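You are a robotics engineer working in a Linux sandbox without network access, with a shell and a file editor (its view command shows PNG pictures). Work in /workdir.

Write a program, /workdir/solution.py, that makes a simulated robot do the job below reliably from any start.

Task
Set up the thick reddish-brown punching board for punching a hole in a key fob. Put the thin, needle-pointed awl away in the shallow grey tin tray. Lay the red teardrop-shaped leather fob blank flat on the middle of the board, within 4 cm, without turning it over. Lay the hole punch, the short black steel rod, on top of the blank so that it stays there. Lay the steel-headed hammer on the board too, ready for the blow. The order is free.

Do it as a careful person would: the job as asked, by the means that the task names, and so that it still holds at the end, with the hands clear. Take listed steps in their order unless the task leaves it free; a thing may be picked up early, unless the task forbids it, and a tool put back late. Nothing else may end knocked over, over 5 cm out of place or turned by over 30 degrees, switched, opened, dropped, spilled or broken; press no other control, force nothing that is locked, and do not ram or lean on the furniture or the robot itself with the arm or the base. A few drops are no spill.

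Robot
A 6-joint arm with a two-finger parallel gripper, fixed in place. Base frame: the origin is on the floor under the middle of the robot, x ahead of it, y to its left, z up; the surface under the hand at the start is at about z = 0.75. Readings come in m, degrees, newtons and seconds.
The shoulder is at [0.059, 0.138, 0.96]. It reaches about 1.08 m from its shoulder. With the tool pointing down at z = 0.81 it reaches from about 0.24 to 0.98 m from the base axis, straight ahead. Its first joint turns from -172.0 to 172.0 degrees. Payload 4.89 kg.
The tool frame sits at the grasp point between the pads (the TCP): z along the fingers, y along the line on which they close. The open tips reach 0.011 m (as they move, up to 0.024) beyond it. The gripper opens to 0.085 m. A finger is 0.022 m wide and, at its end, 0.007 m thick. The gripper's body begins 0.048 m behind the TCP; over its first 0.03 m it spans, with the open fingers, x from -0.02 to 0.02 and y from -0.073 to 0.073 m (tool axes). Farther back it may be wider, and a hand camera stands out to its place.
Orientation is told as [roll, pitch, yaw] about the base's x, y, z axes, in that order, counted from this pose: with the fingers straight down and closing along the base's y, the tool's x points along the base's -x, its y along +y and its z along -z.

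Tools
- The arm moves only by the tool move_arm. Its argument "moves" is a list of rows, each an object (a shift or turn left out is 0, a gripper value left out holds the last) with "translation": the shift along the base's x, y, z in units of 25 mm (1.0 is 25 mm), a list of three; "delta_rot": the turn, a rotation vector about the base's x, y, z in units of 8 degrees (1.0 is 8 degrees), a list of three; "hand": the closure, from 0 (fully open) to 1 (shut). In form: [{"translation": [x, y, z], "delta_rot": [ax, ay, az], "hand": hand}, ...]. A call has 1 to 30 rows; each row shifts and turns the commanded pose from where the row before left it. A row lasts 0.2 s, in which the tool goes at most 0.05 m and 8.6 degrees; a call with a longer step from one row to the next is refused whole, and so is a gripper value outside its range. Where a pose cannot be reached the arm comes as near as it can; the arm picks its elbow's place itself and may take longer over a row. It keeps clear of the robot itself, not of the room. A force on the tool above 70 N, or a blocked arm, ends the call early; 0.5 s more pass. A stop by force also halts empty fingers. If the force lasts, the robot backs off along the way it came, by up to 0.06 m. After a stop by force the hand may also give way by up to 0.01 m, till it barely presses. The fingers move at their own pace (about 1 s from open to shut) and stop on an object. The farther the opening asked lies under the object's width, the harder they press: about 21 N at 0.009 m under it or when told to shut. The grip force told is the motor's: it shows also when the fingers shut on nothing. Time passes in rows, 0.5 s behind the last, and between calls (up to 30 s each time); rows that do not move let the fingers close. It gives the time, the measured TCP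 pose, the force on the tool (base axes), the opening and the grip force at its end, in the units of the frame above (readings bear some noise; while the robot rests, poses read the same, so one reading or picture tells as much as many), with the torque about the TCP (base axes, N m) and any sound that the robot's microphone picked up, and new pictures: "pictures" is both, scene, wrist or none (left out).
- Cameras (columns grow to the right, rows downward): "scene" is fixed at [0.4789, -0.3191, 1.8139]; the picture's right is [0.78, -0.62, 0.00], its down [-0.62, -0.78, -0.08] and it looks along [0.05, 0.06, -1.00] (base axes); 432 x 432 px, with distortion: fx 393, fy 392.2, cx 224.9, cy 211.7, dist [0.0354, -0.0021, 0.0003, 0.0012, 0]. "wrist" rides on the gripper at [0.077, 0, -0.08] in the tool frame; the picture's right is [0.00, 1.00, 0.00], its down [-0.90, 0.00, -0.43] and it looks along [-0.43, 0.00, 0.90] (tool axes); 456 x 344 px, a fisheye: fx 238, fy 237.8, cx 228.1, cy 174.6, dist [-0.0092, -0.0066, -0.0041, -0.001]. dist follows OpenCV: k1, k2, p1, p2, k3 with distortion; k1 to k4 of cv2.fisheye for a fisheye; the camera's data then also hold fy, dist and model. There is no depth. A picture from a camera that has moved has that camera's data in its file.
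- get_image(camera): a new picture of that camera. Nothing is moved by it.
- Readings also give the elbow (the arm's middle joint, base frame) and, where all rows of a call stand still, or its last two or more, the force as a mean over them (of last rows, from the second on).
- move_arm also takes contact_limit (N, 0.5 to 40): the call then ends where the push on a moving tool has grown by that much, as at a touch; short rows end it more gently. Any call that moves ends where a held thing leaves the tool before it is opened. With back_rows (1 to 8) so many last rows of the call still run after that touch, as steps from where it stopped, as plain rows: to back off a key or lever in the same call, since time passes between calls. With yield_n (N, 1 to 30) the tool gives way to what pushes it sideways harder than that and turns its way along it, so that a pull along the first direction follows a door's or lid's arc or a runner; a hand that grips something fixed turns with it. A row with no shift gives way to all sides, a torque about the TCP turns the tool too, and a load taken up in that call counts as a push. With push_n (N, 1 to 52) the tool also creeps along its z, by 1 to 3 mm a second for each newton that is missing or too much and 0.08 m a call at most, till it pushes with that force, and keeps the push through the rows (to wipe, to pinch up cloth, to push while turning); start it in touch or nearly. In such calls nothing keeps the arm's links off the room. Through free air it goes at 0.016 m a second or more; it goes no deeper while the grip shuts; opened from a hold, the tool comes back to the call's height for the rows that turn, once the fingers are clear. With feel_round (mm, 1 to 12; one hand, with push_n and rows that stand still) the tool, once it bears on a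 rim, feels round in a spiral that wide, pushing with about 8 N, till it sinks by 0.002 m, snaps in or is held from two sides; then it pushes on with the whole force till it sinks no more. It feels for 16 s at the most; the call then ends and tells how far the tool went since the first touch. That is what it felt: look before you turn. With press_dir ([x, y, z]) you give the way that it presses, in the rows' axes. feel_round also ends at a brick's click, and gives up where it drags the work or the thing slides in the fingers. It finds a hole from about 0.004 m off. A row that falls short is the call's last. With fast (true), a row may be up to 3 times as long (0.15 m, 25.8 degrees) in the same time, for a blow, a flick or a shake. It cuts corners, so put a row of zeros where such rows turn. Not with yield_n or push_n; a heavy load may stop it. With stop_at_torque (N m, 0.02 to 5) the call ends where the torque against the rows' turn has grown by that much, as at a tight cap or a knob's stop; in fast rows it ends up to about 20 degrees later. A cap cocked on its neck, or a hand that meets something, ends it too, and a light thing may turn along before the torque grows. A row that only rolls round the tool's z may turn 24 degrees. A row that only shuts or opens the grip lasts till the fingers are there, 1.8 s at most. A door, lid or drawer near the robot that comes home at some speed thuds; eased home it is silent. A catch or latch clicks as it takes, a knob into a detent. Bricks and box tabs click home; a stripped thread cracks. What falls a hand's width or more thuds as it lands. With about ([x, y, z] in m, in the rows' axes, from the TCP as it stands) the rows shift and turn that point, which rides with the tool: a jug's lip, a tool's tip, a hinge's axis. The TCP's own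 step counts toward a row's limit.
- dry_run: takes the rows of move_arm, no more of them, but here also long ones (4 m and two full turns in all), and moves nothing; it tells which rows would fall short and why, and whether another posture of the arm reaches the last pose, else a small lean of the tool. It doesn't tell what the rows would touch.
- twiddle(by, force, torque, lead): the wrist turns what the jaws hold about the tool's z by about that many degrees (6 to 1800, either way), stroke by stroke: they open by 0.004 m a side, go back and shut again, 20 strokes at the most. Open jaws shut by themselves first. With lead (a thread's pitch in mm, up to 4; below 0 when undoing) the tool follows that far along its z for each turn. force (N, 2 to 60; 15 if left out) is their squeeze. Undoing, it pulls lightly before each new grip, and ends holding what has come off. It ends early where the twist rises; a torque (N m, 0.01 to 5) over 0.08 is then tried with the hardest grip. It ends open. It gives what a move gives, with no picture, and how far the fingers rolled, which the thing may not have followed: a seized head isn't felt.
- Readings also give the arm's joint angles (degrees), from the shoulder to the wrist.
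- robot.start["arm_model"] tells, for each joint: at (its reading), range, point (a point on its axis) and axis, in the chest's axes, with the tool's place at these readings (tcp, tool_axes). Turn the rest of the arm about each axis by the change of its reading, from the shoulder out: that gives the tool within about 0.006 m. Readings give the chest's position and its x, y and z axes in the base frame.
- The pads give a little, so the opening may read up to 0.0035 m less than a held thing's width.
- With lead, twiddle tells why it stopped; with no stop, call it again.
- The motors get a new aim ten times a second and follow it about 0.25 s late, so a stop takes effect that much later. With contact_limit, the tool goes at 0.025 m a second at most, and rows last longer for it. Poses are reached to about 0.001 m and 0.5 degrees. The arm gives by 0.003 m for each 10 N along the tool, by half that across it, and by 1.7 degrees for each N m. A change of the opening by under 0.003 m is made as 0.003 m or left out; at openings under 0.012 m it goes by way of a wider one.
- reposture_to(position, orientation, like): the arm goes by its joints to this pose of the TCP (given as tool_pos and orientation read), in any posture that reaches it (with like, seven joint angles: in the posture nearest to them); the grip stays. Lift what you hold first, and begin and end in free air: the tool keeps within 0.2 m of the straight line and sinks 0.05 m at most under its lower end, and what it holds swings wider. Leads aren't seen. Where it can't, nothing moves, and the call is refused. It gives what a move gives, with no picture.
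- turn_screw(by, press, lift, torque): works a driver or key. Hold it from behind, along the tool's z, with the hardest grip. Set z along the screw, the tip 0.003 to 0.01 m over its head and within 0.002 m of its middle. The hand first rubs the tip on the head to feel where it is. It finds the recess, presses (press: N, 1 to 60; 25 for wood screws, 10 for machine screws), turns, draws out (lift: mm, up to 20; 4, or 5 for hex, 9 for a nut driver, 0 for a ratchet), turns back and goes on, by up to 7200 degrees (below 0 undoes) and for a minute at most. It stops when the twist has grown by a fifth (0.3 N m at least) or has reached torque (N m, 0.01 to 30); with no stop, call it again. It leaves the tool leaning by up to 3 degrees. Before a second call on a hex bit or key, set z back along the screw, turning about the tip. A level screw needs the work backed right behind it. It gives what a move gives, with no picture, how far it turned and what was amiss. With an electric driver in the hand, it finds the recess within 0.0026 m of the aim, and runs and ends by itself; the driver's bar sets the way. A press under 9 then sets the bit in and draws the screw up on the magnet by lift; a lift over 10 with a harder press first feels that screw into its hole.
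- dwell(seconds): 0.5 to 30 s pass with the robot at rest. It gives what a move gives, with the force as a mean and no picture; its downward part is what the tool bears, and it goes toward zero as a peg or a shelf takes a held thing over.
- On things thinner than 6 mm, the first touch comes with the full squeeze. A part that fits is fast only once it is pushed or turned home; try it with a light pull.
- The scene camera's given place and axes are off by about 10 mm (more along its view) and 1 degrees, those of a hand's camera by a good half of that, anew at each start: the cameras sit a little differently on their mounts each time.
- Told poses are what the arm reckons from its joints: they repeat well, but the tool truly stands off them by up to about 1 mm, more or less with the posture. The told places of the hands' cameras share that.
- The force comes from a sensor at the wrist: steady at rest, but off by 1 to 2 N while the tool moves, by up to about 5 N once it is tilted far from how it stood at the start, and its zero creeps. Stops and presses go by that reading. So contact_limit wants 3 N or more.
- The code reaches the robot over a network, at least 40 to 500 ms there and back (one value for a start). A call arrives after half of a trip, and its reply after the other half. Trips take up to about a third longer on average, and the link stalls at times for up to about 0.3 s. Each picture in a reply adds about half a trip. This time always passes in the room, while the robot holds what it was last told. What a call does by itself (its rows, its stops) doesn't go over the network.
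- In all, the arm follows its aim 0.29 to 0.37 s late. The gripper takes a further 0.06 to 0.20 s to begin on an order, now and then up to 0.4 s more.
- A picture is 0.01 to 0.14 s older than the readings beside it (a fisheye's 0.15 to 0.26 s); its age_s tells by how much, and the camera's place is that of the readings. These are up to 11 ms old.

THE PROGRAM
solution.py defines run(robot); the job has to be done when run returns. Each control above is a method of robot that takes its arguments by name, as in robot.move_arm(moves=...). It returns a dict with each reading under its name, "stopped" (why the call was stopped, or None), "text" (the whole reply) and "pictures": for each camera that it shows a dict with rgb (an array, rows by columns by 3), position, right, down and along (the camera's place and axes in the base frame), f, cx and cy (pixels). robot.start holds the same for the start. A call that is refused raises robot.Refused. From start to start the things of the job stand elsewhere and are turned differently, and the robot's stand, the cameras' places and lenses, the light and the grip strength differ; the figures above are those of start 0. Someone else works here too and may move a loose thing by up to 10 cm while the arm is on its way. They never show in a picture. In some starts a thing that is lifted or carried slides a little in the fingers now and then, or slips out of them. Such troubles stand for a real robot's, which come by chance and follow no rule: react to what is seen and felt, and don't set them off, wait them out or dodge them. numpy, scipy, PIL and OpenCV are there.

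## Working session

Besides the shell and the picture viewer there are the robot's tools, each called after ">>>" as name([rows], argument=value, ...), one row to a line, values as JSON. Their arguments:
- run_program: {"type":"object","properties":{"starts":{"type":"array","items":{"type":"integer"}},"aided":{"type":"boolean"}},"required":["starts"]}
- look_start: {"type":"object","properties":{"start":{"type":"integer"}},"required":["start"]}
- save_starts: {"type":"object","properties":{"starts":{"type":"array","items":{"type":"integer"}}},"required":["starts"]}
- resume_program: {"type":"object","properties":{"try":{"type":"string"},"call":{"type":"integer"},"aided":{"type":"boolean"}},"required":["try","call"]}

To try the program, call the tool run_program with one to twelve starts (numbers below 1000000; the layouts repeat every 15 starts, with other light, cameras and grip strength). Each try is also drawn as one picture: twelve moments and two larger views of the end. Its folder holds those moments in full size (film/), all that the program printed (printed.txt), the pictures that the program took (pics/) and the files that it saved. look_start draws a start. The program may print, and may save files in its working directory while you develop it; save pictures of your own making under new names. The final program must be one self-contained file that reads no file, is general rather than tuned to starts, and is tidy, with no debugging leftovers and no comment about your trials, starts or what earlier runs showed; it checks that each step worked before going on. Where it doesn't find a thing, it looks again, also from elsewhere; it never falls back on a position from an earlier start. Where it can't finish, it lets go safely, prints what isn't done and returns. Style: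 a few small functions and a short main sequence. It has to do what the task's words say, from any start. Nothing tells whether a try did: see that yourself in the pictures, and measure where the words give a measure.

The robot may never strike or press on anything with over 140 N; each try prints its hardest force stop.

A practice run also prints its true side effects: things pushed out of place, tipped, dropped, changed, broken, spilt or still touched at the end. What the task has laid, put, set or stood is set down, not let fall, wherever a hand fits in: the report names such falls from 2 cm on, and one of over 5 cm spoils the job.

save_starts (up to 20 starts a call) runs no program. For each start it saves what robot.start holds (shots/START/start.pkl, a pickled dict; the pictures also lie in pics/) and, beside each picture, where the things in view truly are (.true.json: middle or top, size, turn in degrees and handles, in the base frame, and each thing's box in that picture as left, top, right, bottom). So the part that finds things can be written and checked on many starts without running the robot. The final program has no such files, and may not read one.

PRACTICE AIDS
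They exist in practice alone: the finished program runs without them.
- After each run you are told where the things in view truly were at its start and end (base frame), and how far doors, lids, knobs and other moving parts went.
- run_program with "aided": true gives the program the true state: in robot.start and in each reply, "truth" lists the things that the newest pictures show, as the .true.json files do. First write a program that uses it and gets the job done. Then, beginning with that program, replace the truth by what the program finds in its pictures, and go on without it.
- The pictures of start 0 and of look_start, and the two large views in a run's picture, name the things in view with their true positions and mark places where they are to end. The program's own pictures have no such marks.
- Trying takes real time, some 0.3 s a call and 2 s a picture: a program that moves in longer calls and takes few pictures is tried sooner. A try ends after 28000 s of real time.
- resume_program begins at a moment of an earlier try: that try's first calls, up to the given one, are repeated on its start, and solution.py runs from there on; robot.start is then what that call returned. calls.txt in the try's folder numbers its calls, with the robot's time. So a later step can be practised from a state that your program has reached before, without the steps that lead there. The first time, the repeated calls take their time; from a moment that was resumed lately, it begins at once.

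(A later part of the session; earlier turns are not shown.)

View /workdir/dev/m0.png

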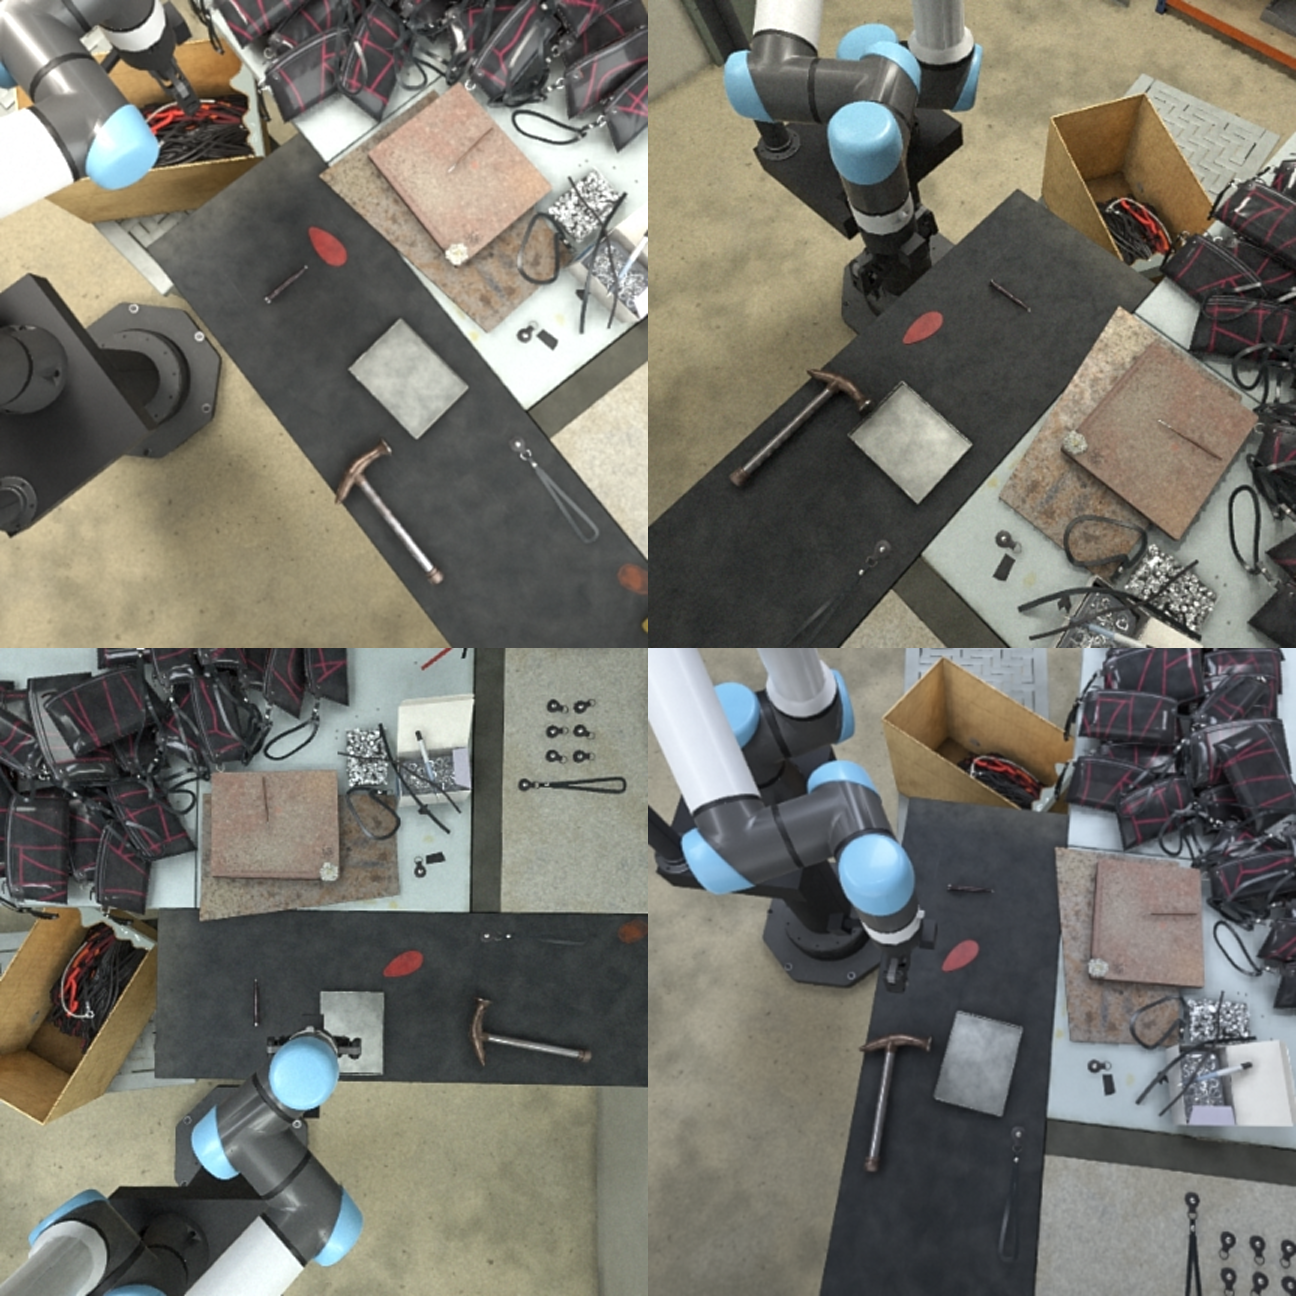

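View /workdir/dev/m1.png

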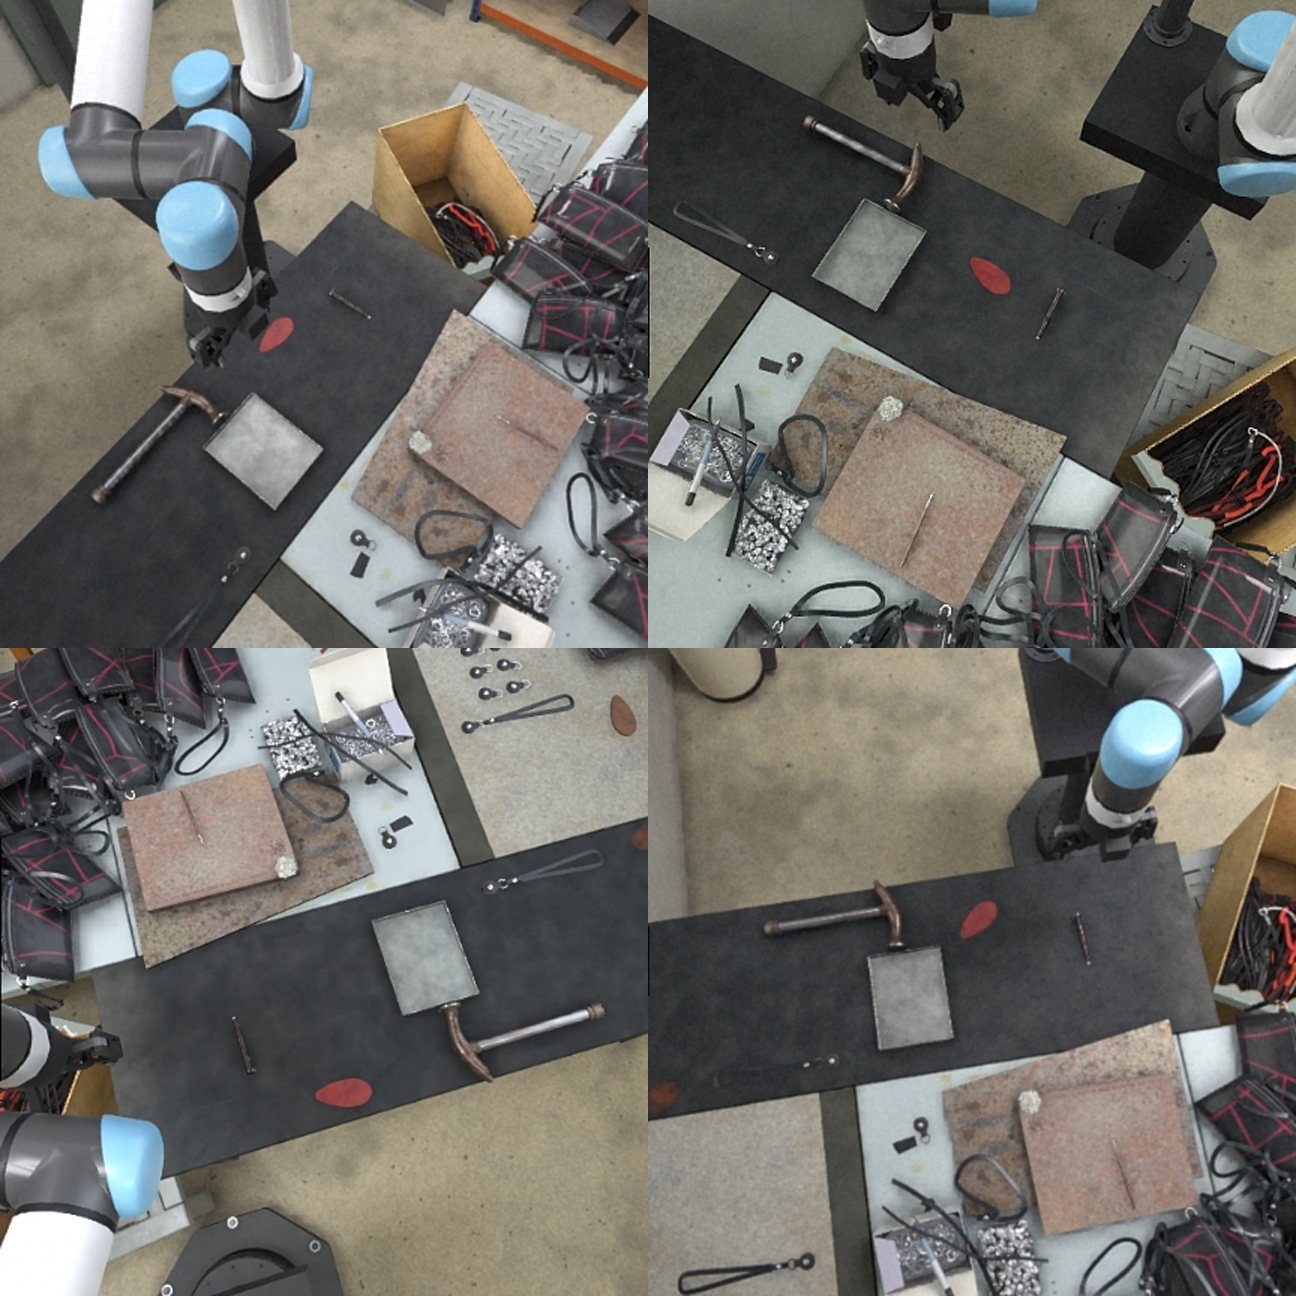

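View /workdir/dev/m2.png

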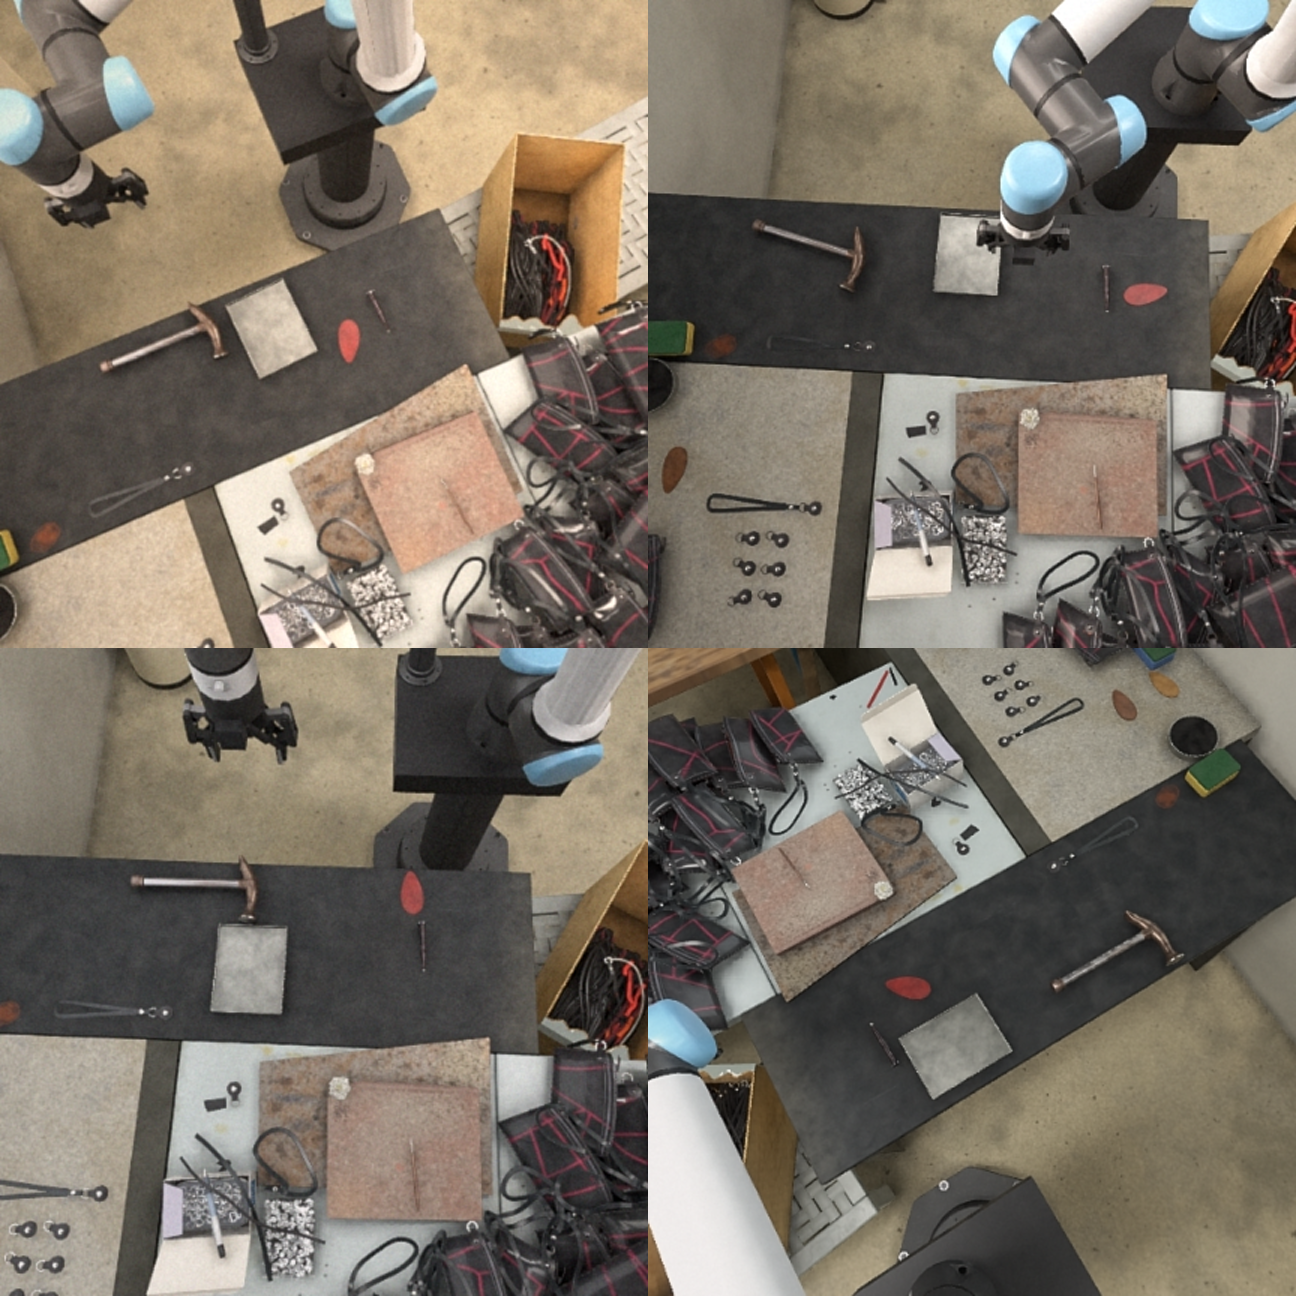

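View /workdir/dev/m3.png

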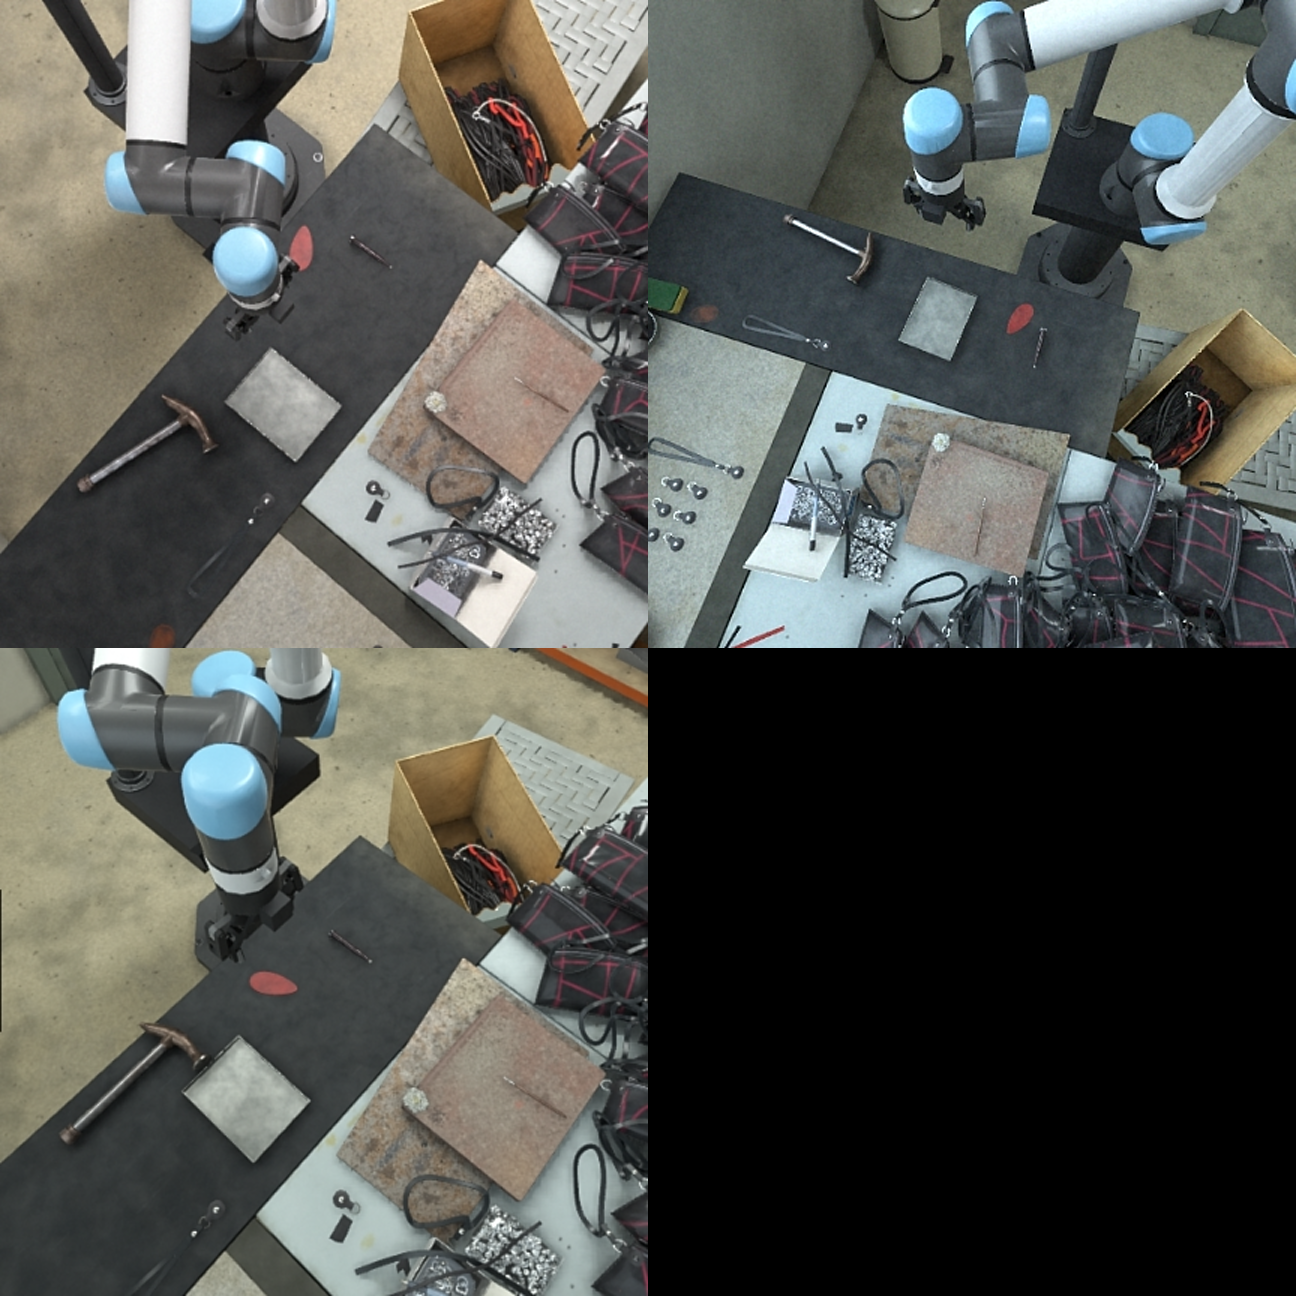

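```bash
cd /workdir; cat > solution.py <<'E'
import numpy as np, pickle
from scipy.spatial.transform import Rotation as Rot

def pose(r):
    return np.array(r['tool_pos']), Rot.from_euler('xyz', r['orientation'], degrees=True)

class Arm:
    def __init__(s, robot):
        s.r = robot; s.last = robot.start; s.hand = 0.0
    def rows(s, pos, rot, step=0.04):
        p, q = pose(s.last)
        d = np.array(pos) - p; w = (rot * q.inv()).as_rotvec(degrees=True)
        n = max(1, int(np.ceil(max(np.linalg.norm(d) / step, np.linalg.norm(w) / 8))))
        return [dict(translation=list(d / n / .025), delta_rot=list(w / n / 8), hand=s.hand)] * n
    def go(s, pos, yaw=0, pitch=0, step=0.04, **kw):
        rot = Rot.from_euler('z', yaw, degrees=True) 
        rot = Rot.from_euler('y', pitch, degrees=True) * rot
        s.last = s.r.move_arm(moves=s.rows(pos, rot, step), **kw)
        print('go', np.round(pos, 4), yaw, pitch, '->', s.last['tool_pos'], s.last['orientation'], s.last['stopped'], s.last['contact_force'], s.last['gripper_width'], s.last['clock'], s.last['joint angles'])
        return s.last
    def grip(s, h, **kw):
        s.hand = h
        s.last = s.r.move_arm(moves=[dict(hand=h)], **kw)
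        print('grip', h, s.last['gripper_width'], s.last['grip_force'], s.last['contact_force'], s.last['clock'])

def run(robot):
    a = Arm(robot)
    T = {t['name']: t for t in robot.start['truth']} if isinstance(robot.start['truth'], list) else robot.start['truth']
    print(T.keys())
    c = lambda n: np.array(T[n].get('centre', T[n].get('top')))
    for n in ['key fob blank', 'hole punch', 'tin tray', 'cobbler hammer', 'punching board']:
        a.go(np.r_[c(n)[:2] - [0.0, 0], 1.0], pictures='wrist')
        a.go(np.r_[c(n)[:2] + [0.0, 0], 0.87], pictures='wrist')
        a.go(np.r_[c(n)[:2], 0.95])
    print(a.last['text'])
    for z in (0.79, 0.85, 0.95, 1.05):
      for pitch in (0, -10, -20):
        for x in (0.94, 0.96, 0.98, 1.0):
            r = robot.dry_run(moves=[dict(translation=list((np.array([x, -0.17, z]) - a.last['tool_pos']) / .025), delta_rot=[0, pitch / 8, 0])])
            print(z, pitch, x, r['text'][:200].replace('\n', ' | '))
    print(r)
    a.go([0.60, -0.15, 0.95])
    a.go([0.60, -0.15, 0.80])
    for h in (0, .3, .4, .5, .6, .7, .8, .9, 1):
        a.grip(h)
        a.go([0.60, -0.15, 0.785])
        a.go([0.60, -0.15, 0.755], step=0.002, contact_limit=3)
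        if h == 0: print(a.last['text'])
        a.last = robot.dwell(seconds=0.5); print(a.last['tool_pos'], a.last['contact_force'])
        a.go([0.60, -0.15, 0.79], pictures='wrist' if h in (0, .5, 1) else 'none')
E
```

```text
(no output)
```

>>> run_program(starts=[2], aided=true)

```text
start 2: the program ran to its end; ended at 132 s after 110 calls; force stops 0; side effects: none; picture: runs/002_start2/film.png
truly, at the start (base frame, m): scratch awl middle [0.96, -0.168, 0.778], turned -83.0 degrees; tin tray top [0.493, -0.352, 0.75], turned -90.0 degrees; key fob blank middle [0.636, -0.458, 0.752], turned 117.0 degrees; punching board middle [0.924, -0.189, 0.767], turned -90.0 degrees; hole punch middle [0.553, -0.152, 0.756], turned -90.0 degrees; cobbler hammer middle [0.485, -0.717, 0.765], turned -100.0 degrees; tin tray middle [0.493, -0.352, 0.757], turned -90.0 degrees; wax lump middle [0.825, -0.301, 0.78], turned -90.0 degrees; steel plate middle [0.858, -0.24, 0.754], turned -90.0 degrees
truly, at the end (base frame, m): scratch awl middle [0.96, -0.168, 0.778], turned -83.0 degrees; tin tray top [0.493, -0.352, 0.75], turned -90.0 degrees; key fob blank middle [0.636, -0.458, 0.752], turned 117.0 degrees; punching board middle [0.924, -0.189, 0.767], turned -90.0 degrees; hole punch middle [0.552, -0.152, 0.756], turned -89.0 degrees; cobbler hammer middle [0.485, -0.717, 0.765], turned -100.0 degrees; tin tray middle [0.493, -0.352, 0.757], turned -90.0 degrees; wax lump middle [0.825, -0.301, 0.78], turned -90.0 degrees; steel plate middle [0.858, -0.24, 0.754], turned -90.0 degrees; strap end middle [0.727, 0.143, 0.801], turned to -2.0 degrees (shut -70.0, open 70.0); wrist strap middle [0.722, 0.143, 0.737]; zip slider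 middle [0.844, 0.072, 0.818], slid to 0.0 (shut 0.0, open 0.122); leather pouch middle [0.821, 0.112, 0.791], turned -7.0 degrees; pouch mouth middle [0.827, 0.107, 0.807], turned to -0.0 degrees (shut 0.0, open 26.0); zip slider middle [0.766, 0.159, 0.833], slid to 0.0 (shut 0.0, open 0.119); strapless pouch middle [0.928, 0.064, 0.786], turned 31.0 degrees
truly, parts that move: strap end turns from -70 (shut) to 70 (open) degrees: 0 at the start, -2 to 0 on the way, -2 at the end; zip slider slides from 0 (shut) to 119 (open) mm: 0 at the start, 0 to 0 on the way, 0 at the end; pouch mouth turns from 0 (shut) to 26 (open) degrees: -0 at the start, -0 to -0 on the way, -0 at the end; pouch mouth turns from 0 (shut) to 26 (open) degrees: -0 at the start, -0 to -0 on the way, -0 at the end; pouch mouth turns from 0 (shut) to 26 (open) degrees: -0 at the start, -0 to -0 on the way, -0 at the end; zip slider slides from 0 (shut) to 122 (open) mm: 0 at the start, 0 to 0 on the way, 0 at the end
topped in row 8: the force on the tool changed by as much as was asked; the commanded pose now lies on the row's line, as far along as the tool got [0.0, -0.1, 0.0] 0.0252 105.7 [-29.3, 29.7, 0.0, 113.4, 142.7, 90.2, -29.3]
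[0.6004, -0.1501, 0.7736] [0.0, 0.0, 0.3]
go [ 0.6  -0.15  0.79] 0 0 -> [0.6002, -0.1498, 0.7896] [0.0, -0.1, 0.0] None [-0.2, -0.5, -0.9] 0.0252 108.3 [-29.4, 27.6, 0.0, 113.4, 141.2, 89.9, -29.4]
grip 0.8 0.0172 0.0 [-0.5, -0.3, -0.6] 109.8
go [ 0.6   -0.15   0.785] 0 0 -> [0.6, -0.15, 0.7852] [0.0, -0.1, 0.0] None [-0.1, 0.0, 0.1] 0.0172 111.0 [-29.4, 28.2, 0.0, 113.5, 141.7, 89.9, -29.4]
go [ 0.6   -0.15   0.755] 0 0 -> [0.6004, -0.1503, 0.7739] [0.0, -0.1, 0.0] stopped in row 8: the force on the tool changed by as much as was asked; the commanded pose now lies on the row's line, as far along as the tool got [0.4, 0.0, 0.4] 0.0172 113.6 [-29.4, 29.5, 0.0, 113.7, 143.3, 89.9, -29.4]
[0.6005, -0.1503, 0.7739] [0.3, 0.0, -0.1]
go [ 0.6  -0.15  0.79] 0 0 -> [0.5996, -0.1502, 0.79] [0.0, -0.1, 0.0] None [0.0, -0.4, -0.4] 0.0172 116.3 [-29.4, 27.6, 0.0, 113.5, 141.2, 89.9, -29.5]
grip 0.9 0.0088 0.1 [0.0, -0.5, -0.4] 118.0
go [ 0.6   -0.15   0.785] 0 0 -> [0.5998, -0.1491, 0.7851] [0.0, 0.4, 0.0] None [0.0, -0.2, 0.1] 0.0088 119.2 [-29.2, 28.2, 0.0, 113.2, 141.2, 90.2, -29.3]
go [ 0.6   -0.15   0.755] 0 0 -> [0.5997, -0.1503, 0.7738] [0.0, 0.4, 0.0] stopped in row 8: the force on the tool changed by as much as was asked; the commanded pose now lies on the row's line, as far along as the tool got [0.0, -0.6, -0.3] 0.0088 121.8 [-29.3, 29.6, 0.0, 113.4, 142.7, 90.2, -29.4]
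[0.5997, -0.1503, 0.7738] [0.2, -0.1, 0.2]
go [ 0.6  -0.15  0.79] 0 0 -> [0.5998, -0.1501, 0.7897] [0.0, -0.2, 0.0] None [0.0, -0.1, -0.7] 0.0088 124.4 [-29.4, 27.6, 0.0, 113.5, 141.2, 89.9, -29.5]
grip 1 0.0 30.6 [0.0, -0.1, -0.9] 126.0
go [ 0.6   -0.15   0.785] 0 0 -> [0.5997, -0.1491, 0.7854] [0.0, -0.1, 0.0] None [0.2, 0.0, 0.2] 0.0 127.2 [-29.3, 28.1, 0.0, 113.6, 141.8, 89.9, -29.4]
go [ 0.6   -0.15   0.755] 0 0 -> [0.5999, -0.1502, 0.7806] [0.0, -0.1, 0.0] stopped in row 5: the force on the tool changed by as much as was asked; the commanded pose now lies on the row's line, as far along as the tool got [0.4, -0.4, 1.3] 0.0 129.2 [-29.4, 28.7, 0.0, 113.6, 142.5, 89.9, -29.5]
[0.5999, -0.1502, 0.7807] [0.0, -0.2, 1.3]
go [ 0.6  -0.15  0.79] 0 0 -> [0.5999, -0.1501, 0.7895] [0.0, -0.2, 0.0] None [0.4, -0.4, -0.2] 0.0 131.8 [-29.4, 27.7, 0.0, 113.4, 141.3, 89.9, -29.5]
```

```bash
cd /workdir; ls runs/002_start2 runs/002_start2/pics; cut -c1-330 runs/002_start2/printed.txt | sed 's/the force on the tool changed by as much as was asked; the commanded pose now lies on the row.s line, as far along as the tool got/TOUCH/' | head -150
```

```text
runs/002_start2:
calls.txt
film
film.png
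pics
printed.txt
solution.py

runs/002_start2/pics:
000_scene.json
000_scene.png
000_wrist.json
000_wrist.png
001_wrist.json
001_wrist.png
002_wrist.json
002_wrist.png
005_wrist.json
005_wrist.png
006_wrist.json
006_wrist.png
009_wrist.json
009_wrist.png
010_wrist.json
010_wrist.png
013_wrist.json
013_wrist.png
014_wrist.json
014_wrist.png
017_wrist.json
017_wrist.png
019_wrist.json
019_wrist.png
081_wrist.json
081_wrist.png
100_wrist.json
100_wrist.png
132_wrist.json
132_wrist.png
dict_keys(['scratch awl', 'tin tray', 'key fob blank', 'punching board', 'hole punch', 'cobbler hammer', 'wax lump', 'steel plate'])
go [ 0.636 -0.458  1.   ] 0 0 -> [0.6364, -0.4579, 0.9986] [0.2, 0.1, 0.1] None [-0.4, 0.1, -0.2] 0.0853 2.1 [-49.0, 34.2, 0.0, 66.1, 100.1, 90.0, -49.0]
go [ 0.636 -0.458  0.87 ] 0 0 -> [0.6356, -0.4584, 0.8708] [0.1, 0.0, 0.1] None [0.2, 0.3, 0.5] 0.0853 4.1 [-49.0, 39.8, 0.0, 76.4, 116.2, 90.0, -49.1]
go [ 0.636 -0.458  0.95 ] 0 0 -> [0.636, -0.4577, 0.9504] [-0.2, -0.2, -0.5] None [-0.1, -0.1, -0.1] 0.0853 5.7 [-49.0, 35.6, 0.0, 71.3, 107.1, 90.0, -48.5]
go [ 0.553 -0.152  1.   ] 0 0 -> [0.5534, -0.1519, 0.9992] [-0.2, 0.0, 0.0] None [-0.2, -0.9, -0.1] 0.0853 8.5 [-32.1, 4.5, 0.0, 106.8, 111.4, 90.2, -32.1]
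go [ 0.553 -0.152  0.87 ] 0 0 -> [0.5533, -0.1522, 0.8705] [0.0, 0.1, 0.0] None [-0.3, 0.1, 0.6] 0.0853 10.6 [-32.1, 14.3, 0.0, 117.1, 131.3, 90.1, -32.2]
go [ 0.553 -0.152  0.95 ] 0 0 -> [0.5531, -0.1507, 0.9499] [-0.1, 0.0, 0.0] None [-0.2, -0.5, -0.2] 0.0853 12.2 [-32.0, 7.4, 0.0, 111.5, 119.0, 90.1, -32.1]
go [ 0.493 -0.352  1.   ] 0 0 -> [0.4924, -0.3526, 1.0] [0.3, -0.2, 0.5] None [0.5, 0.1, -0.4] 0.0853 14.4 [-53.2, 10.1, 0.0, 100.2, 110.2, 89.7, -53.8]
go [ 0.493 -0.352  0.87 ] 0 0 -> [0.4931, -0.352, 0.8702] [-0.1, 0.0, 0.1] None [0.2, -0.2, -0.2] 0.0853 16.5 [-52.9, 19.1, 0.0, 110.4, 129.6, 90.1, -53.0]
go [ 0.493 -0.352  0.95 ] 0 0 -> [0.4935, -0.3521, 0.9501] [-0.2, 0.0, -0.5] None [0.2, 0.1, -0.1] 0.0853 18.1 [-52.9, 12.9, 0.0, 104.9, 117.9, 90.1, -52.5]
go [ 0.485 -0.717  1.   ] 0 0 -> [0.4836, -0.7171, 1.0001] [0.2, 0.0, 0.1] None [0.2, 0.2, -0.3] 0.0853 21.4 [-68.7, 51.2, 0.0, 36.5, 87.5, 90.0, -68.7]
go [ 0.485 -0.717  0.87 ] 0 0 -> [0.486, -0.717, 0.87] [0.2, 0.1, 0.1] None [-0.2, -0.1, 0.5] 0.0853 23.4 [-68.5, 54.1, 0.0, 50.3, 104.2, 90.0, -68.6]
go [ 0.485 -0.717  0.95 ] 0 0 -> [0.4851, -0.7169, 0.95] [-0.1, 0.0, 0.1] None [-0.1, 0.2, -0.7] 0.0853 25.2 [-68.6, 51.3, 0.0, 43.6, 95.1, 90.0, -68.6]
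go [ 0.924 -0.189  1.   ] 0 0 -> [0.9164, -0.1958, 0.9994] [-0.3, -0.2, 0.1] None [-0.3, -0.4, 0.1] 0.0853 30.0 [-21.6, 69.3, 0.0, 1.2, 70.8, 90.2, -21.7]
go [ 0.924 -0.189  0.87 ] 0 0 -> [0.9241, -0.1893, 0.87] [0.0, -0.1, -0.4] None [-0.4, -0.2, 0.5] 0.0853 32.0 [-21.1, 64.4, 0.0, 30.2, 94.7, 90.0, -20.6]
go [ 0.924 -0.189  0.95 ] 0 0 -> [0.9236, -0.1891, 0.9495] [0.0, -0.1, 0.0] None [0.2, 0.2, 0.1] 0.0853 33.9 [-21.1, 64.8, 0.0, 17.7, 82.6, 90.0, -21.1]
clock: 33.9
tool_pos: [0.9236, -0.1891, 0.9495]
orientation: [0.0, -0.1, 0.0]
contact_force: [0.2, 0.2, 0.1]
wrist_torque: [-0.05, 0.01, -0.01]
gripper_width: 0.0853
grip_force: 0.2
joint angles: [-21.1, 64.8, 0.0, 17.7, 82.6, 90.0, -21.1]
elbow: [0.421, -0.1321, 1.1411]
joints allow a turn about the tool's z of: [190.0, -150.0]
chest position: [-0.0, -0.0001, 0.9599]
chest axes: [[1.0, 0.0, 0.0], [0.0, 1.0, 0.0], [0.0, 0.0, 1.0]]
0.79 0 0.94 every row is in reach
0.79 0 0.96 every row is in reach
0.79 0 0.98 would fall short: row 1 (row 1: joint 3 at its end (1 is at the shoulder); short by 0.053 m and 0.0 degrees; no clear posture reaches the last pose from here; it does with the tool turned by [0.0, -30
0.79 0 1.0 would fall short: row 1 (row 1: joint 3 at its end (1 is at the shoulder); short by 0.112 m and 0.0 degrees; no clear posture reaches the last pose from here; it does with the tool turned by [0.0, -30
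0.79 -10 0.94 every row is in reach
0.79 -10 0.96 every row is in reach
0.79 -10 0.98 every row is in reach
0.79 -10 1.0 every row is in reach
0.79 -20 0.94 every row is in reach
0.79 -20 0.96 every row is in reach
0.79 -20 0.98 every row is in reach
0.79 -20 1.0 every row is in reach
0.85 0 0.94 every row is in reach
0.85 0 0.96 every row is in reach
0.85 0 0.98 would fall short: row 1 (row 1: joint 3 at its end (1 is at the shoulder); short by 0.059 m and 0.0 degrees; no clear posture reaches the last pose from here; it does with the tool turned by [0.0, -30
0.85 0 1.0 would fall short: row 1 (row 1: joint 3 at its end (1 is at the shoulder); short by 0.096 m and 0.0 degrees; no clear posture reaches the last pose from here; it does with the tool turned by [0.0, -30
0.85 -10 0.94 every row is in reach
0.85 -10 0.96 every row is in reach
0.85 -10 0.98 every row is in reach
0.85 -10 1.0 every row is in reach
0.85 -20 0.94 every row is in reach
0.85 -20 0.96 every row is in reach
0.85 -20 0.98 every row is in reach
0.85 -20 1.0 every row is in reach
0.95 0 0.94 every row is in reach
0.95 0 0.96 would fall short: row 1 (row 1: joint 3 at its end (1 is at the shoulder); short by 0.028 m and 0.0 degrees; no clear posture reaches the last pose from here; it does with the tool turned by [0.0, -30
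0.95 0 0.98 would fall short: row 1 (row 1: joint 3 at its end (1 is at the shoulder); short by 0.048 m and 0.0 degrees; no clear posture reaches the last pose from here; it does with the tool turned by [0.0, -30
0.95 0 1.0 would fall short: row 1 (row 1: joint 3 at its end (1 is at the shoulder); short by 0.068 m and 0.0 degrees; no clear posture reaches the last pose from here; it does with the tool turned by [0.0, -30
0.95 -10 0.94 every row is in reach
0.95 -10 0.96 every row is in reach
0.95 -10 0.98 every row is in reach
0.95 -10 1.0 would fall short: row 1 (row 1: joint 3 at its end (1 is at the shoulder); short by 0.041 m and 5.0 degrees; no clear posture reaches the last pose from here; it does with the tool turned by [0.0, -30
0.95 -20 0.94 every row is in reach
0.95 -20 0.96 every row is in reach
0.95 -20 0.98 every row is in reach
0.95 -20 1.0 every row is in reach
1.05 0 0.94 would fall short: row 1 (row 1: joint 3 at its end (1 is at the shoulder); short by 0.078 m and 0.0 degrees; no clear posture reaches the last pose from here; it does with the tool turned by [0.0, -30
1.05 0 0.96 would fall short: row 1 (row 1: joint 3 at its end (1 is at the shoulder); short by 0.09 m and 0.0 degrees; no clear posture reaches the last pose from here; it does with the tool turned by [0.0, -30.
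1.05 0 0.98 would fall short: row 1 (row 1: joint 3 at its end (1 is at the shoulder); short by 0.102 m and 0.0 degrees; no clear posture reaches the last pose from here)
1.05 0 1.0 would fall short: row 1 (row 1: joint 3 at its end (1 is at the shoulder); short by 0.115 m and 0.0 degrees; no clear posture reaches the last pose from here)
1.05 -10 0.94 every row is in reach
1.05 -10 0.96 would fall short: row 1 (row 1: joint 3 at its end (1 is at the shoulder); short by 0.037 m and 3.0 degrees; no clear posture reaches the last pose from here; it does with the tool turned by [21.0, -2
1.05 -10 0.98 would fall short: row 1 (row 1: joint 3 at its end (1 is at the shoulder); short by 0.079 m and 6.0 degrees; no clear posture reaches the last pose from here; it does with the tool turned by [0.0, -30
1.05 -10 1.0 would fall short: row 1 (row 1: joint 3 at its end (1 is at the shoulder); short by 0.103 m and 8.0 degrees; no clear posture reaches the last pose from here; it does with the tool turned by [0.0, -30
1.05 -20 0.94 every row is in reach
1.05 -20 0.96 every row is in reach
1.05 -20 0.98 every row is in reach
1.05 -20 1.0 every row is in reach
{'stopped': None, 'text': 'every row is in reach', 'every row is in reach': '', 'truth': [{'name': 'scratch awl', 'centre': [0.96, -0.168, 0.778], 'size': [0.006, 0.005, 0.119], 'yaw': -83.0, 'tilt': 90, 'foot_top_z': [0.776, 0.781]}, {'name': 'tin tray', 'top': [0.493, -0.352, 0.75], 'size': [0.12, 0.16], 'yaw': -90.0}, {'name'
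go [ 0.6  -0.15  0.95] 0 0 -> [0.5996, -0.1505, 0.9513] [0.0, -0.3, 0.0] None [0.3, -0.2, 0.0] 0.0853 55.7 [-29.5, 13.0, 0.0, 104.6, 117.8, 89.8, -29.5]
go [ 0.6  -0.15  0.8 ] 0 0 -> [0.6006, -0.1504, 0.7996] [0.0, 0.4, 0.0] None [0.1, 0.1, -0.1] 0.0853 57.5 [-29.3, 26.7, 0.0, 112.6, 139.0, 90.2, -29.3]
grip 0 0.0853 0.0 [-0.3, 0.1, 0.2] 58.7
go [ 0.6   -0.15   0.785] 0 0 -> [0.5998, -0.1497, 0.7852] [0.0, 0.3, 0.1] None [-0.1, 0.0, 0.5] 0.0853 60.0 [-29.3, 28.2, 0.0, 113.2, 141.2, 90.2, -29.3]
go [ 0.6   -0.15   0.755] 0 0 -> [0.5994, -0.1499, 0.7604] [0.0, -0.1, 0.0] stopped in row 15: TOUCH [0.0, 0.2, 0.3] 0.0853 63.9 [-29.4, 31.1, 0.0, 114.1, 145.2, 89.9, -29.4]
clock: 63.9
tool_pos: [0.5994, -0.1499, 0.7604]
orientation: [0.0, -0.1, 0.0]
contact_force: [0.0, 0.2, 0.3]
wrist_torque: [-0.05, -0.02, 0.02]
gripper_width: 0.0853
grip_force: 0.0
joint angles: [-29.4, 31.1, 0.0, 114.1, 145.2, 89.9, -29.4]
elbow: [0.255, -0.102, 1.324]
joints allow a turn about the tool's z of: [200.0, -140.0]
chest position: [-0.0, -0.0001, 0.9599]
chest axes: [[1.0, 0.0, 0.0], [0.0, 1.0, 0.0], [0.0, 0.0, 1.0]]
stopped in row 15: TOUCH
[0.5994, -0.1499, 0.7604] [-0.2, 0.1, 0.2]
go [ 0.6  -0.15  0.79] 0 0 -> [0.5997, -0.15, 0.79] [0.0, -0.2, 0.0] None [-0.3, 0.0, 0.0] 0.0853 66.5 [-29.4, 27.6, 0.0, 113.5, 141.2, 89.9, -29.4]
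grip 0.3 0.0592 0.1 [-0.2, 0.2, -0.1] 68.3
go [ 0.6   -0.15   0.785] 0 0 -> [0.6001, -0.1499, 0.7851] [0.0, -0.1, 0.1] None [-0.2, 0.1, 0.1] 0.0592 69.6 [-29.4, 28.2, 0.0, 113.5, 141.7, 89.9, -29.4]
go [ 0.6   -0.15   0.755] 0 0 -> [0.6002, -0.1498, 0.7686] [0.0, -0.1, 0.0] stopped in row 11: TOUCH [0.3, 0.1, 0.7] 0.0592 72.6 [-29.4, 30.1, 0.0, 113.8, 144.0, 89.9, -29.4]
[0.6002, -0.1498, 0.7686] [0.3, -0.5, 0.7]
go [ 0.6  -0.15  0.79] 0 0 -> [0.5997, -0.1498, 0.7899] [0.0, 0.4, -0.5] None [0.1, 0.1, -0.1] 0.0592 75.3 [-29.3, 27.7, 0.0, 113.0, 140.4, 90.2, -28.8]
grip 0.4 0.0512 0.1 [0.1, 0.6, -0.5] 76.8
go [ 0.6   -0.15   0.785] 0 0 -> [0.6002, -0.1501, 0.7851] [0.0, -0.1, 0.1] None [0.2, -0.1, 0.0] 0.0512 78.1 [-29.4, 28.2, 0.0, 113.5, 141.7, 89.9, -29.4]
go [ 0.6   -0.15   0.755] 0 0 -> [0.6, -0.15, 0.7704] [0.0, -0.1, 0.0] stopped in row 10: TOUCH [-0.1, -0.4, 0.8] 0.0512 81.0 [-29.4, 29.9, 0.0, 113.7, 143.7, 90.0, -29.4]
[0.6, -0.1501, 0.7704] [0.2, -0.2, 0.3]
go [ 0.6  -0.15  0.79] 0 0 -> [0.6005, -0.1501, 0.79] [0.0, -0.1, 0.0] None [0.2, 0.3, -0.7] 0.0512 83.7 [-29.4, 27.7, 0.0, 113.3, 141.1, 89.9, -29.4]
grip 0.5 0.0424 0.1 [0.2, 0.0, -0.3] 85.5
go [ 0.6   -0.15   0.785] 0 0 -> [0.5994, -0.1503, 0.785] [0.0, -0.1, 0.0] None [-0.7, -0.1, -0.1] 0.0424 86.7 [-29.4, 28.2, 0.0, 113.6, 141.8, 89.9, -29.5]
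go [ 0.6   -0.15   0.755] 0 0 -> [0.5995, -0.1504, 0.7717] [0.0, -0.1, 0.0] stopped in row 9: TOUCH [0.2, -0.5, 1.0] 0.0424 89.5 [-29.4, 29.7, 0.0, 113.8, 143.6, 89.9, -29.5]
[0.5995, -0.1505, 0.7718] [0.2, -0.4, 0.7]
go [ 0.6  -0.15  0.79] 0 0 -> [0.6003, -0.1497, 0.7903] [0.0, 0.4, 0.0] None [-0.2, -0.1, -0.1] 0.0424 92.2 [-29.2, 27.8, 0.0, 112.9, 140.3, 90.2, -29.2]
grip 0.6 0.0344 0.0 [-0.1, -0.3, -0.1] 93.8
go [ 0.6   -0.15   0.785] 0 0 -> [0.6002, -0.1496, 0.7845] [0.0, -0.1, 0.0] None [0.3, 0.1, 0.5] 0.0344 95.0 [-29.4, 28.3, 0.0, 113.5, 141.8, 89.9, -29.4]
go [ 0.6   -0.15   0.755] 0 0 -> [0.6002, -0.1499, 0.7728] [0.0, -0.1, 0.0] stopped in row 8: TOUCH [0.2, -0.6, 1.5] 0.0344 97.6 [-29.4, 29.6, 0.0, 113.7, 143.4, 90.0, -29.4]
[0.6002, -0.1498, 0.7728] [-0.1, -0.3, 0.7]
go [ 0.6  -0.15  0.79] 0 0 -> [0.5991, -0.1499, 0.7899] [0.0, -0.1, 0.0] None [0.0, -0.4, -0.4] 0.0344 100.5 [-29.4, 27.5, 0.0, 113.6, 141.2, 89.9, -29.5]
grip 0.7 0.0252 0.0 [0.3, -0.4, -0.5] 102.0
go [ 0.6   -0.15   0.785] 0 0 -> [0.6001, -0.1498, 0.7851] [0.0, -0.1, 0.0] None [-0.1, -0.3, -0.2] 0.0252 103.2 [-29.4, 28.2, 0.0, 113.5, 141.8, 89.9, -29.4]
go [ 0.6   -0.15   0.755] 0 0 -> [0.6004, -0.1501, 0.7736] [0.0, 0.4, 0.0] stopped in row 8: TOUCH [0.0, -0.1, 0.0] 0.0252 105.7 [-29.3, 29.7, 0.0, 113.4, 142.7, 90.2, -29.3]
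[0.6004, -0.1501, 0.7736] [0.0, 0.0, 0.3]
go [ 0.6  -0.15  0.79] 0 0 -> [0.6002, -0.1498, 0.7896] [0.0, -0.1, 0.0] None [-0.2, -0.5, -0.9] 0.0252 108.3 [-29.4, 27.6, 0.0, 113.4, 141.2, 89.9, -29.4]
grip 0.8 0.0172 0.0 [-0.5, -0.3, -0.6] 109.8
go [ 0.6   -0.15   0.785] 0 0 -> [0.6, -0.15, 0.7852] [0.0, -0.1, 0.0] None [-0.1, 0.0, 0.1] 0.0172 111.0 [-29.4, 28.2, 0.0, 113.5, 141.7, 89.9, -29.4]
go [ 0.6   -0.15   0.755] 0 0 -> [0.6004, -0.1503, 0.7739] [0.0, -0.1, 0.0] stopped in row 8: TOUCH [0.4, 0.0, 0.4] 0.0172 113.6 [-29.4, 29.5, 0.0, 113.7, 143.3, 89.9, -29.4]
[0.6005, -0.1503, 0.7739] [0.3, 0.0, -0.1]
go [ 0.6  -0.15  0.79] 0 0 -> [0.5996, -0.1502, 0.79] [0.0, -0.1, 0.0] None [0.0, -0.4, -0.4] 0.0172 116.3 [-29.4, 27.6, 0.0, 113.5, 141.2, 89.9, -29.5]
grip 0.9 0.0088 0.1 [0.0, -0.5, -0.4] 118.0
go [ 0.6   -0.15   0.785] 0 0 -> [0.5998, -0.1491, 0.7851] [0.0, 0.4, 0.0] None [0.0, -0.2, 0.1] 0.0088 119.2 [-29.2, 28.2, 0.0, 113.2, 141.2, 90.2, -29.3]
go [ 0.6   -0.15   0.755] 0 0 -> [0.5997, -0.1503, 0.7738] [0.0, 0.4, 0.0] stopped in row 8: TOUCH [0.0, -0.6, -0.3] 0.0088 121.8 [-29.3, 29.6, 0.0, 113.4, 142.7, 90.2, -29.4]
[0.5997, -0.1503, 0.7738] [0.2, -0.1, 0.2]
go [ 0.6  -0.15  0.79] 0 0 -> [0.5998, -0.1501, 0.7897] [0.0, -0.2, 0.0] None [0.0, -0.1, -0.7] 0.0088 124.4 [-29.4, 27.6, 0.0, 113.5, 141.2, 89.9, -29.5]
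grip 1 0.0 30.6 [0.0, -0.1, -0.9] 126.0
go [ 0.6   -0.15   0.785] 0 0 -> [0.5997, -0.1491, 0.7854] [0.0, -0.1, 0.0] None [0.2, 0.0, 0.2] 0.0 127.2 [-29.3, 28.1, 0.0, 113.6, 141.8, 89.9, -29.4]
go [ 0.6   -0.15   0.755] 0 0 -> [0.5999, -0.1502, 0.7806] [0.0, -0.1, 0.0] stopped in row 5: TOUCH [0.4, -0.4, 1.3] 0.0 129.2 [-29.4, 28.7, 0.0, 113.6, 142.5, 89.9, -29.5]
[0.5999, -0.1502, 0.7807] [0.0, -0.2, 1.3]
go [ 0.6  -0.15  0.79] 0 0 -> [0.5999, -0.1501, 0.7895] [0.0, -0.2, 0.0] None [0.4, -0.4, -0.2] 0.0 131.8 [-29.4, 27.7, 0.0, 113.4, 141.3, 89.9, -29.5]
```

```bash
cd /workdir; cat > dev/mont.py <<'E'
import cv2,numpy as np,sys
def mont(files,out,cols=3,scale=1.0):
    ims=[cv2.imread(f) if isinstance(f,str) else f for f in files]
    ims=[cv2.resize(i,None,fx=scale,fy=scale,interpolation=cv2.INTER_CUBIC) for i in ims]
    ims=[cv2.cvtColor(i,cv2.COLOR_GRAY2BGR) if i.ndim==2 else i for i in ims]
    h=max(i.shape[0] for i in ims);w=max(i.shape[1] for i in ims)
    rows=-(-len(ims)//cols)
    M=np.zeros((rows*h,cols*w,3),np.uint8)
    for k,i in enumerate(ims):
        M[k//cols*h:k//cols*h+i.shape[0],k%cols*w:k%cols*w+i.shape[1]]=i
        if isinstance(files[k],str): cv2.putText(M,files[k].split('/')[-1][:9],(k%cols*w+3,k//cols*h+14),0,.5,(0,255,255),1)
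    cv2.imwrite(out,M)
if __name__=='__main__':
    mont(sys.argv[4:],sys.argv[1],int(sys.argv[2]),float(sys.argv[3]))
E
python3 dev/mont.py dev/v.png 3 1.0 $(ls runs/002_start2/pics/*wrist.png | tail -n +2 | head -12)
```

```text
(no output)
```

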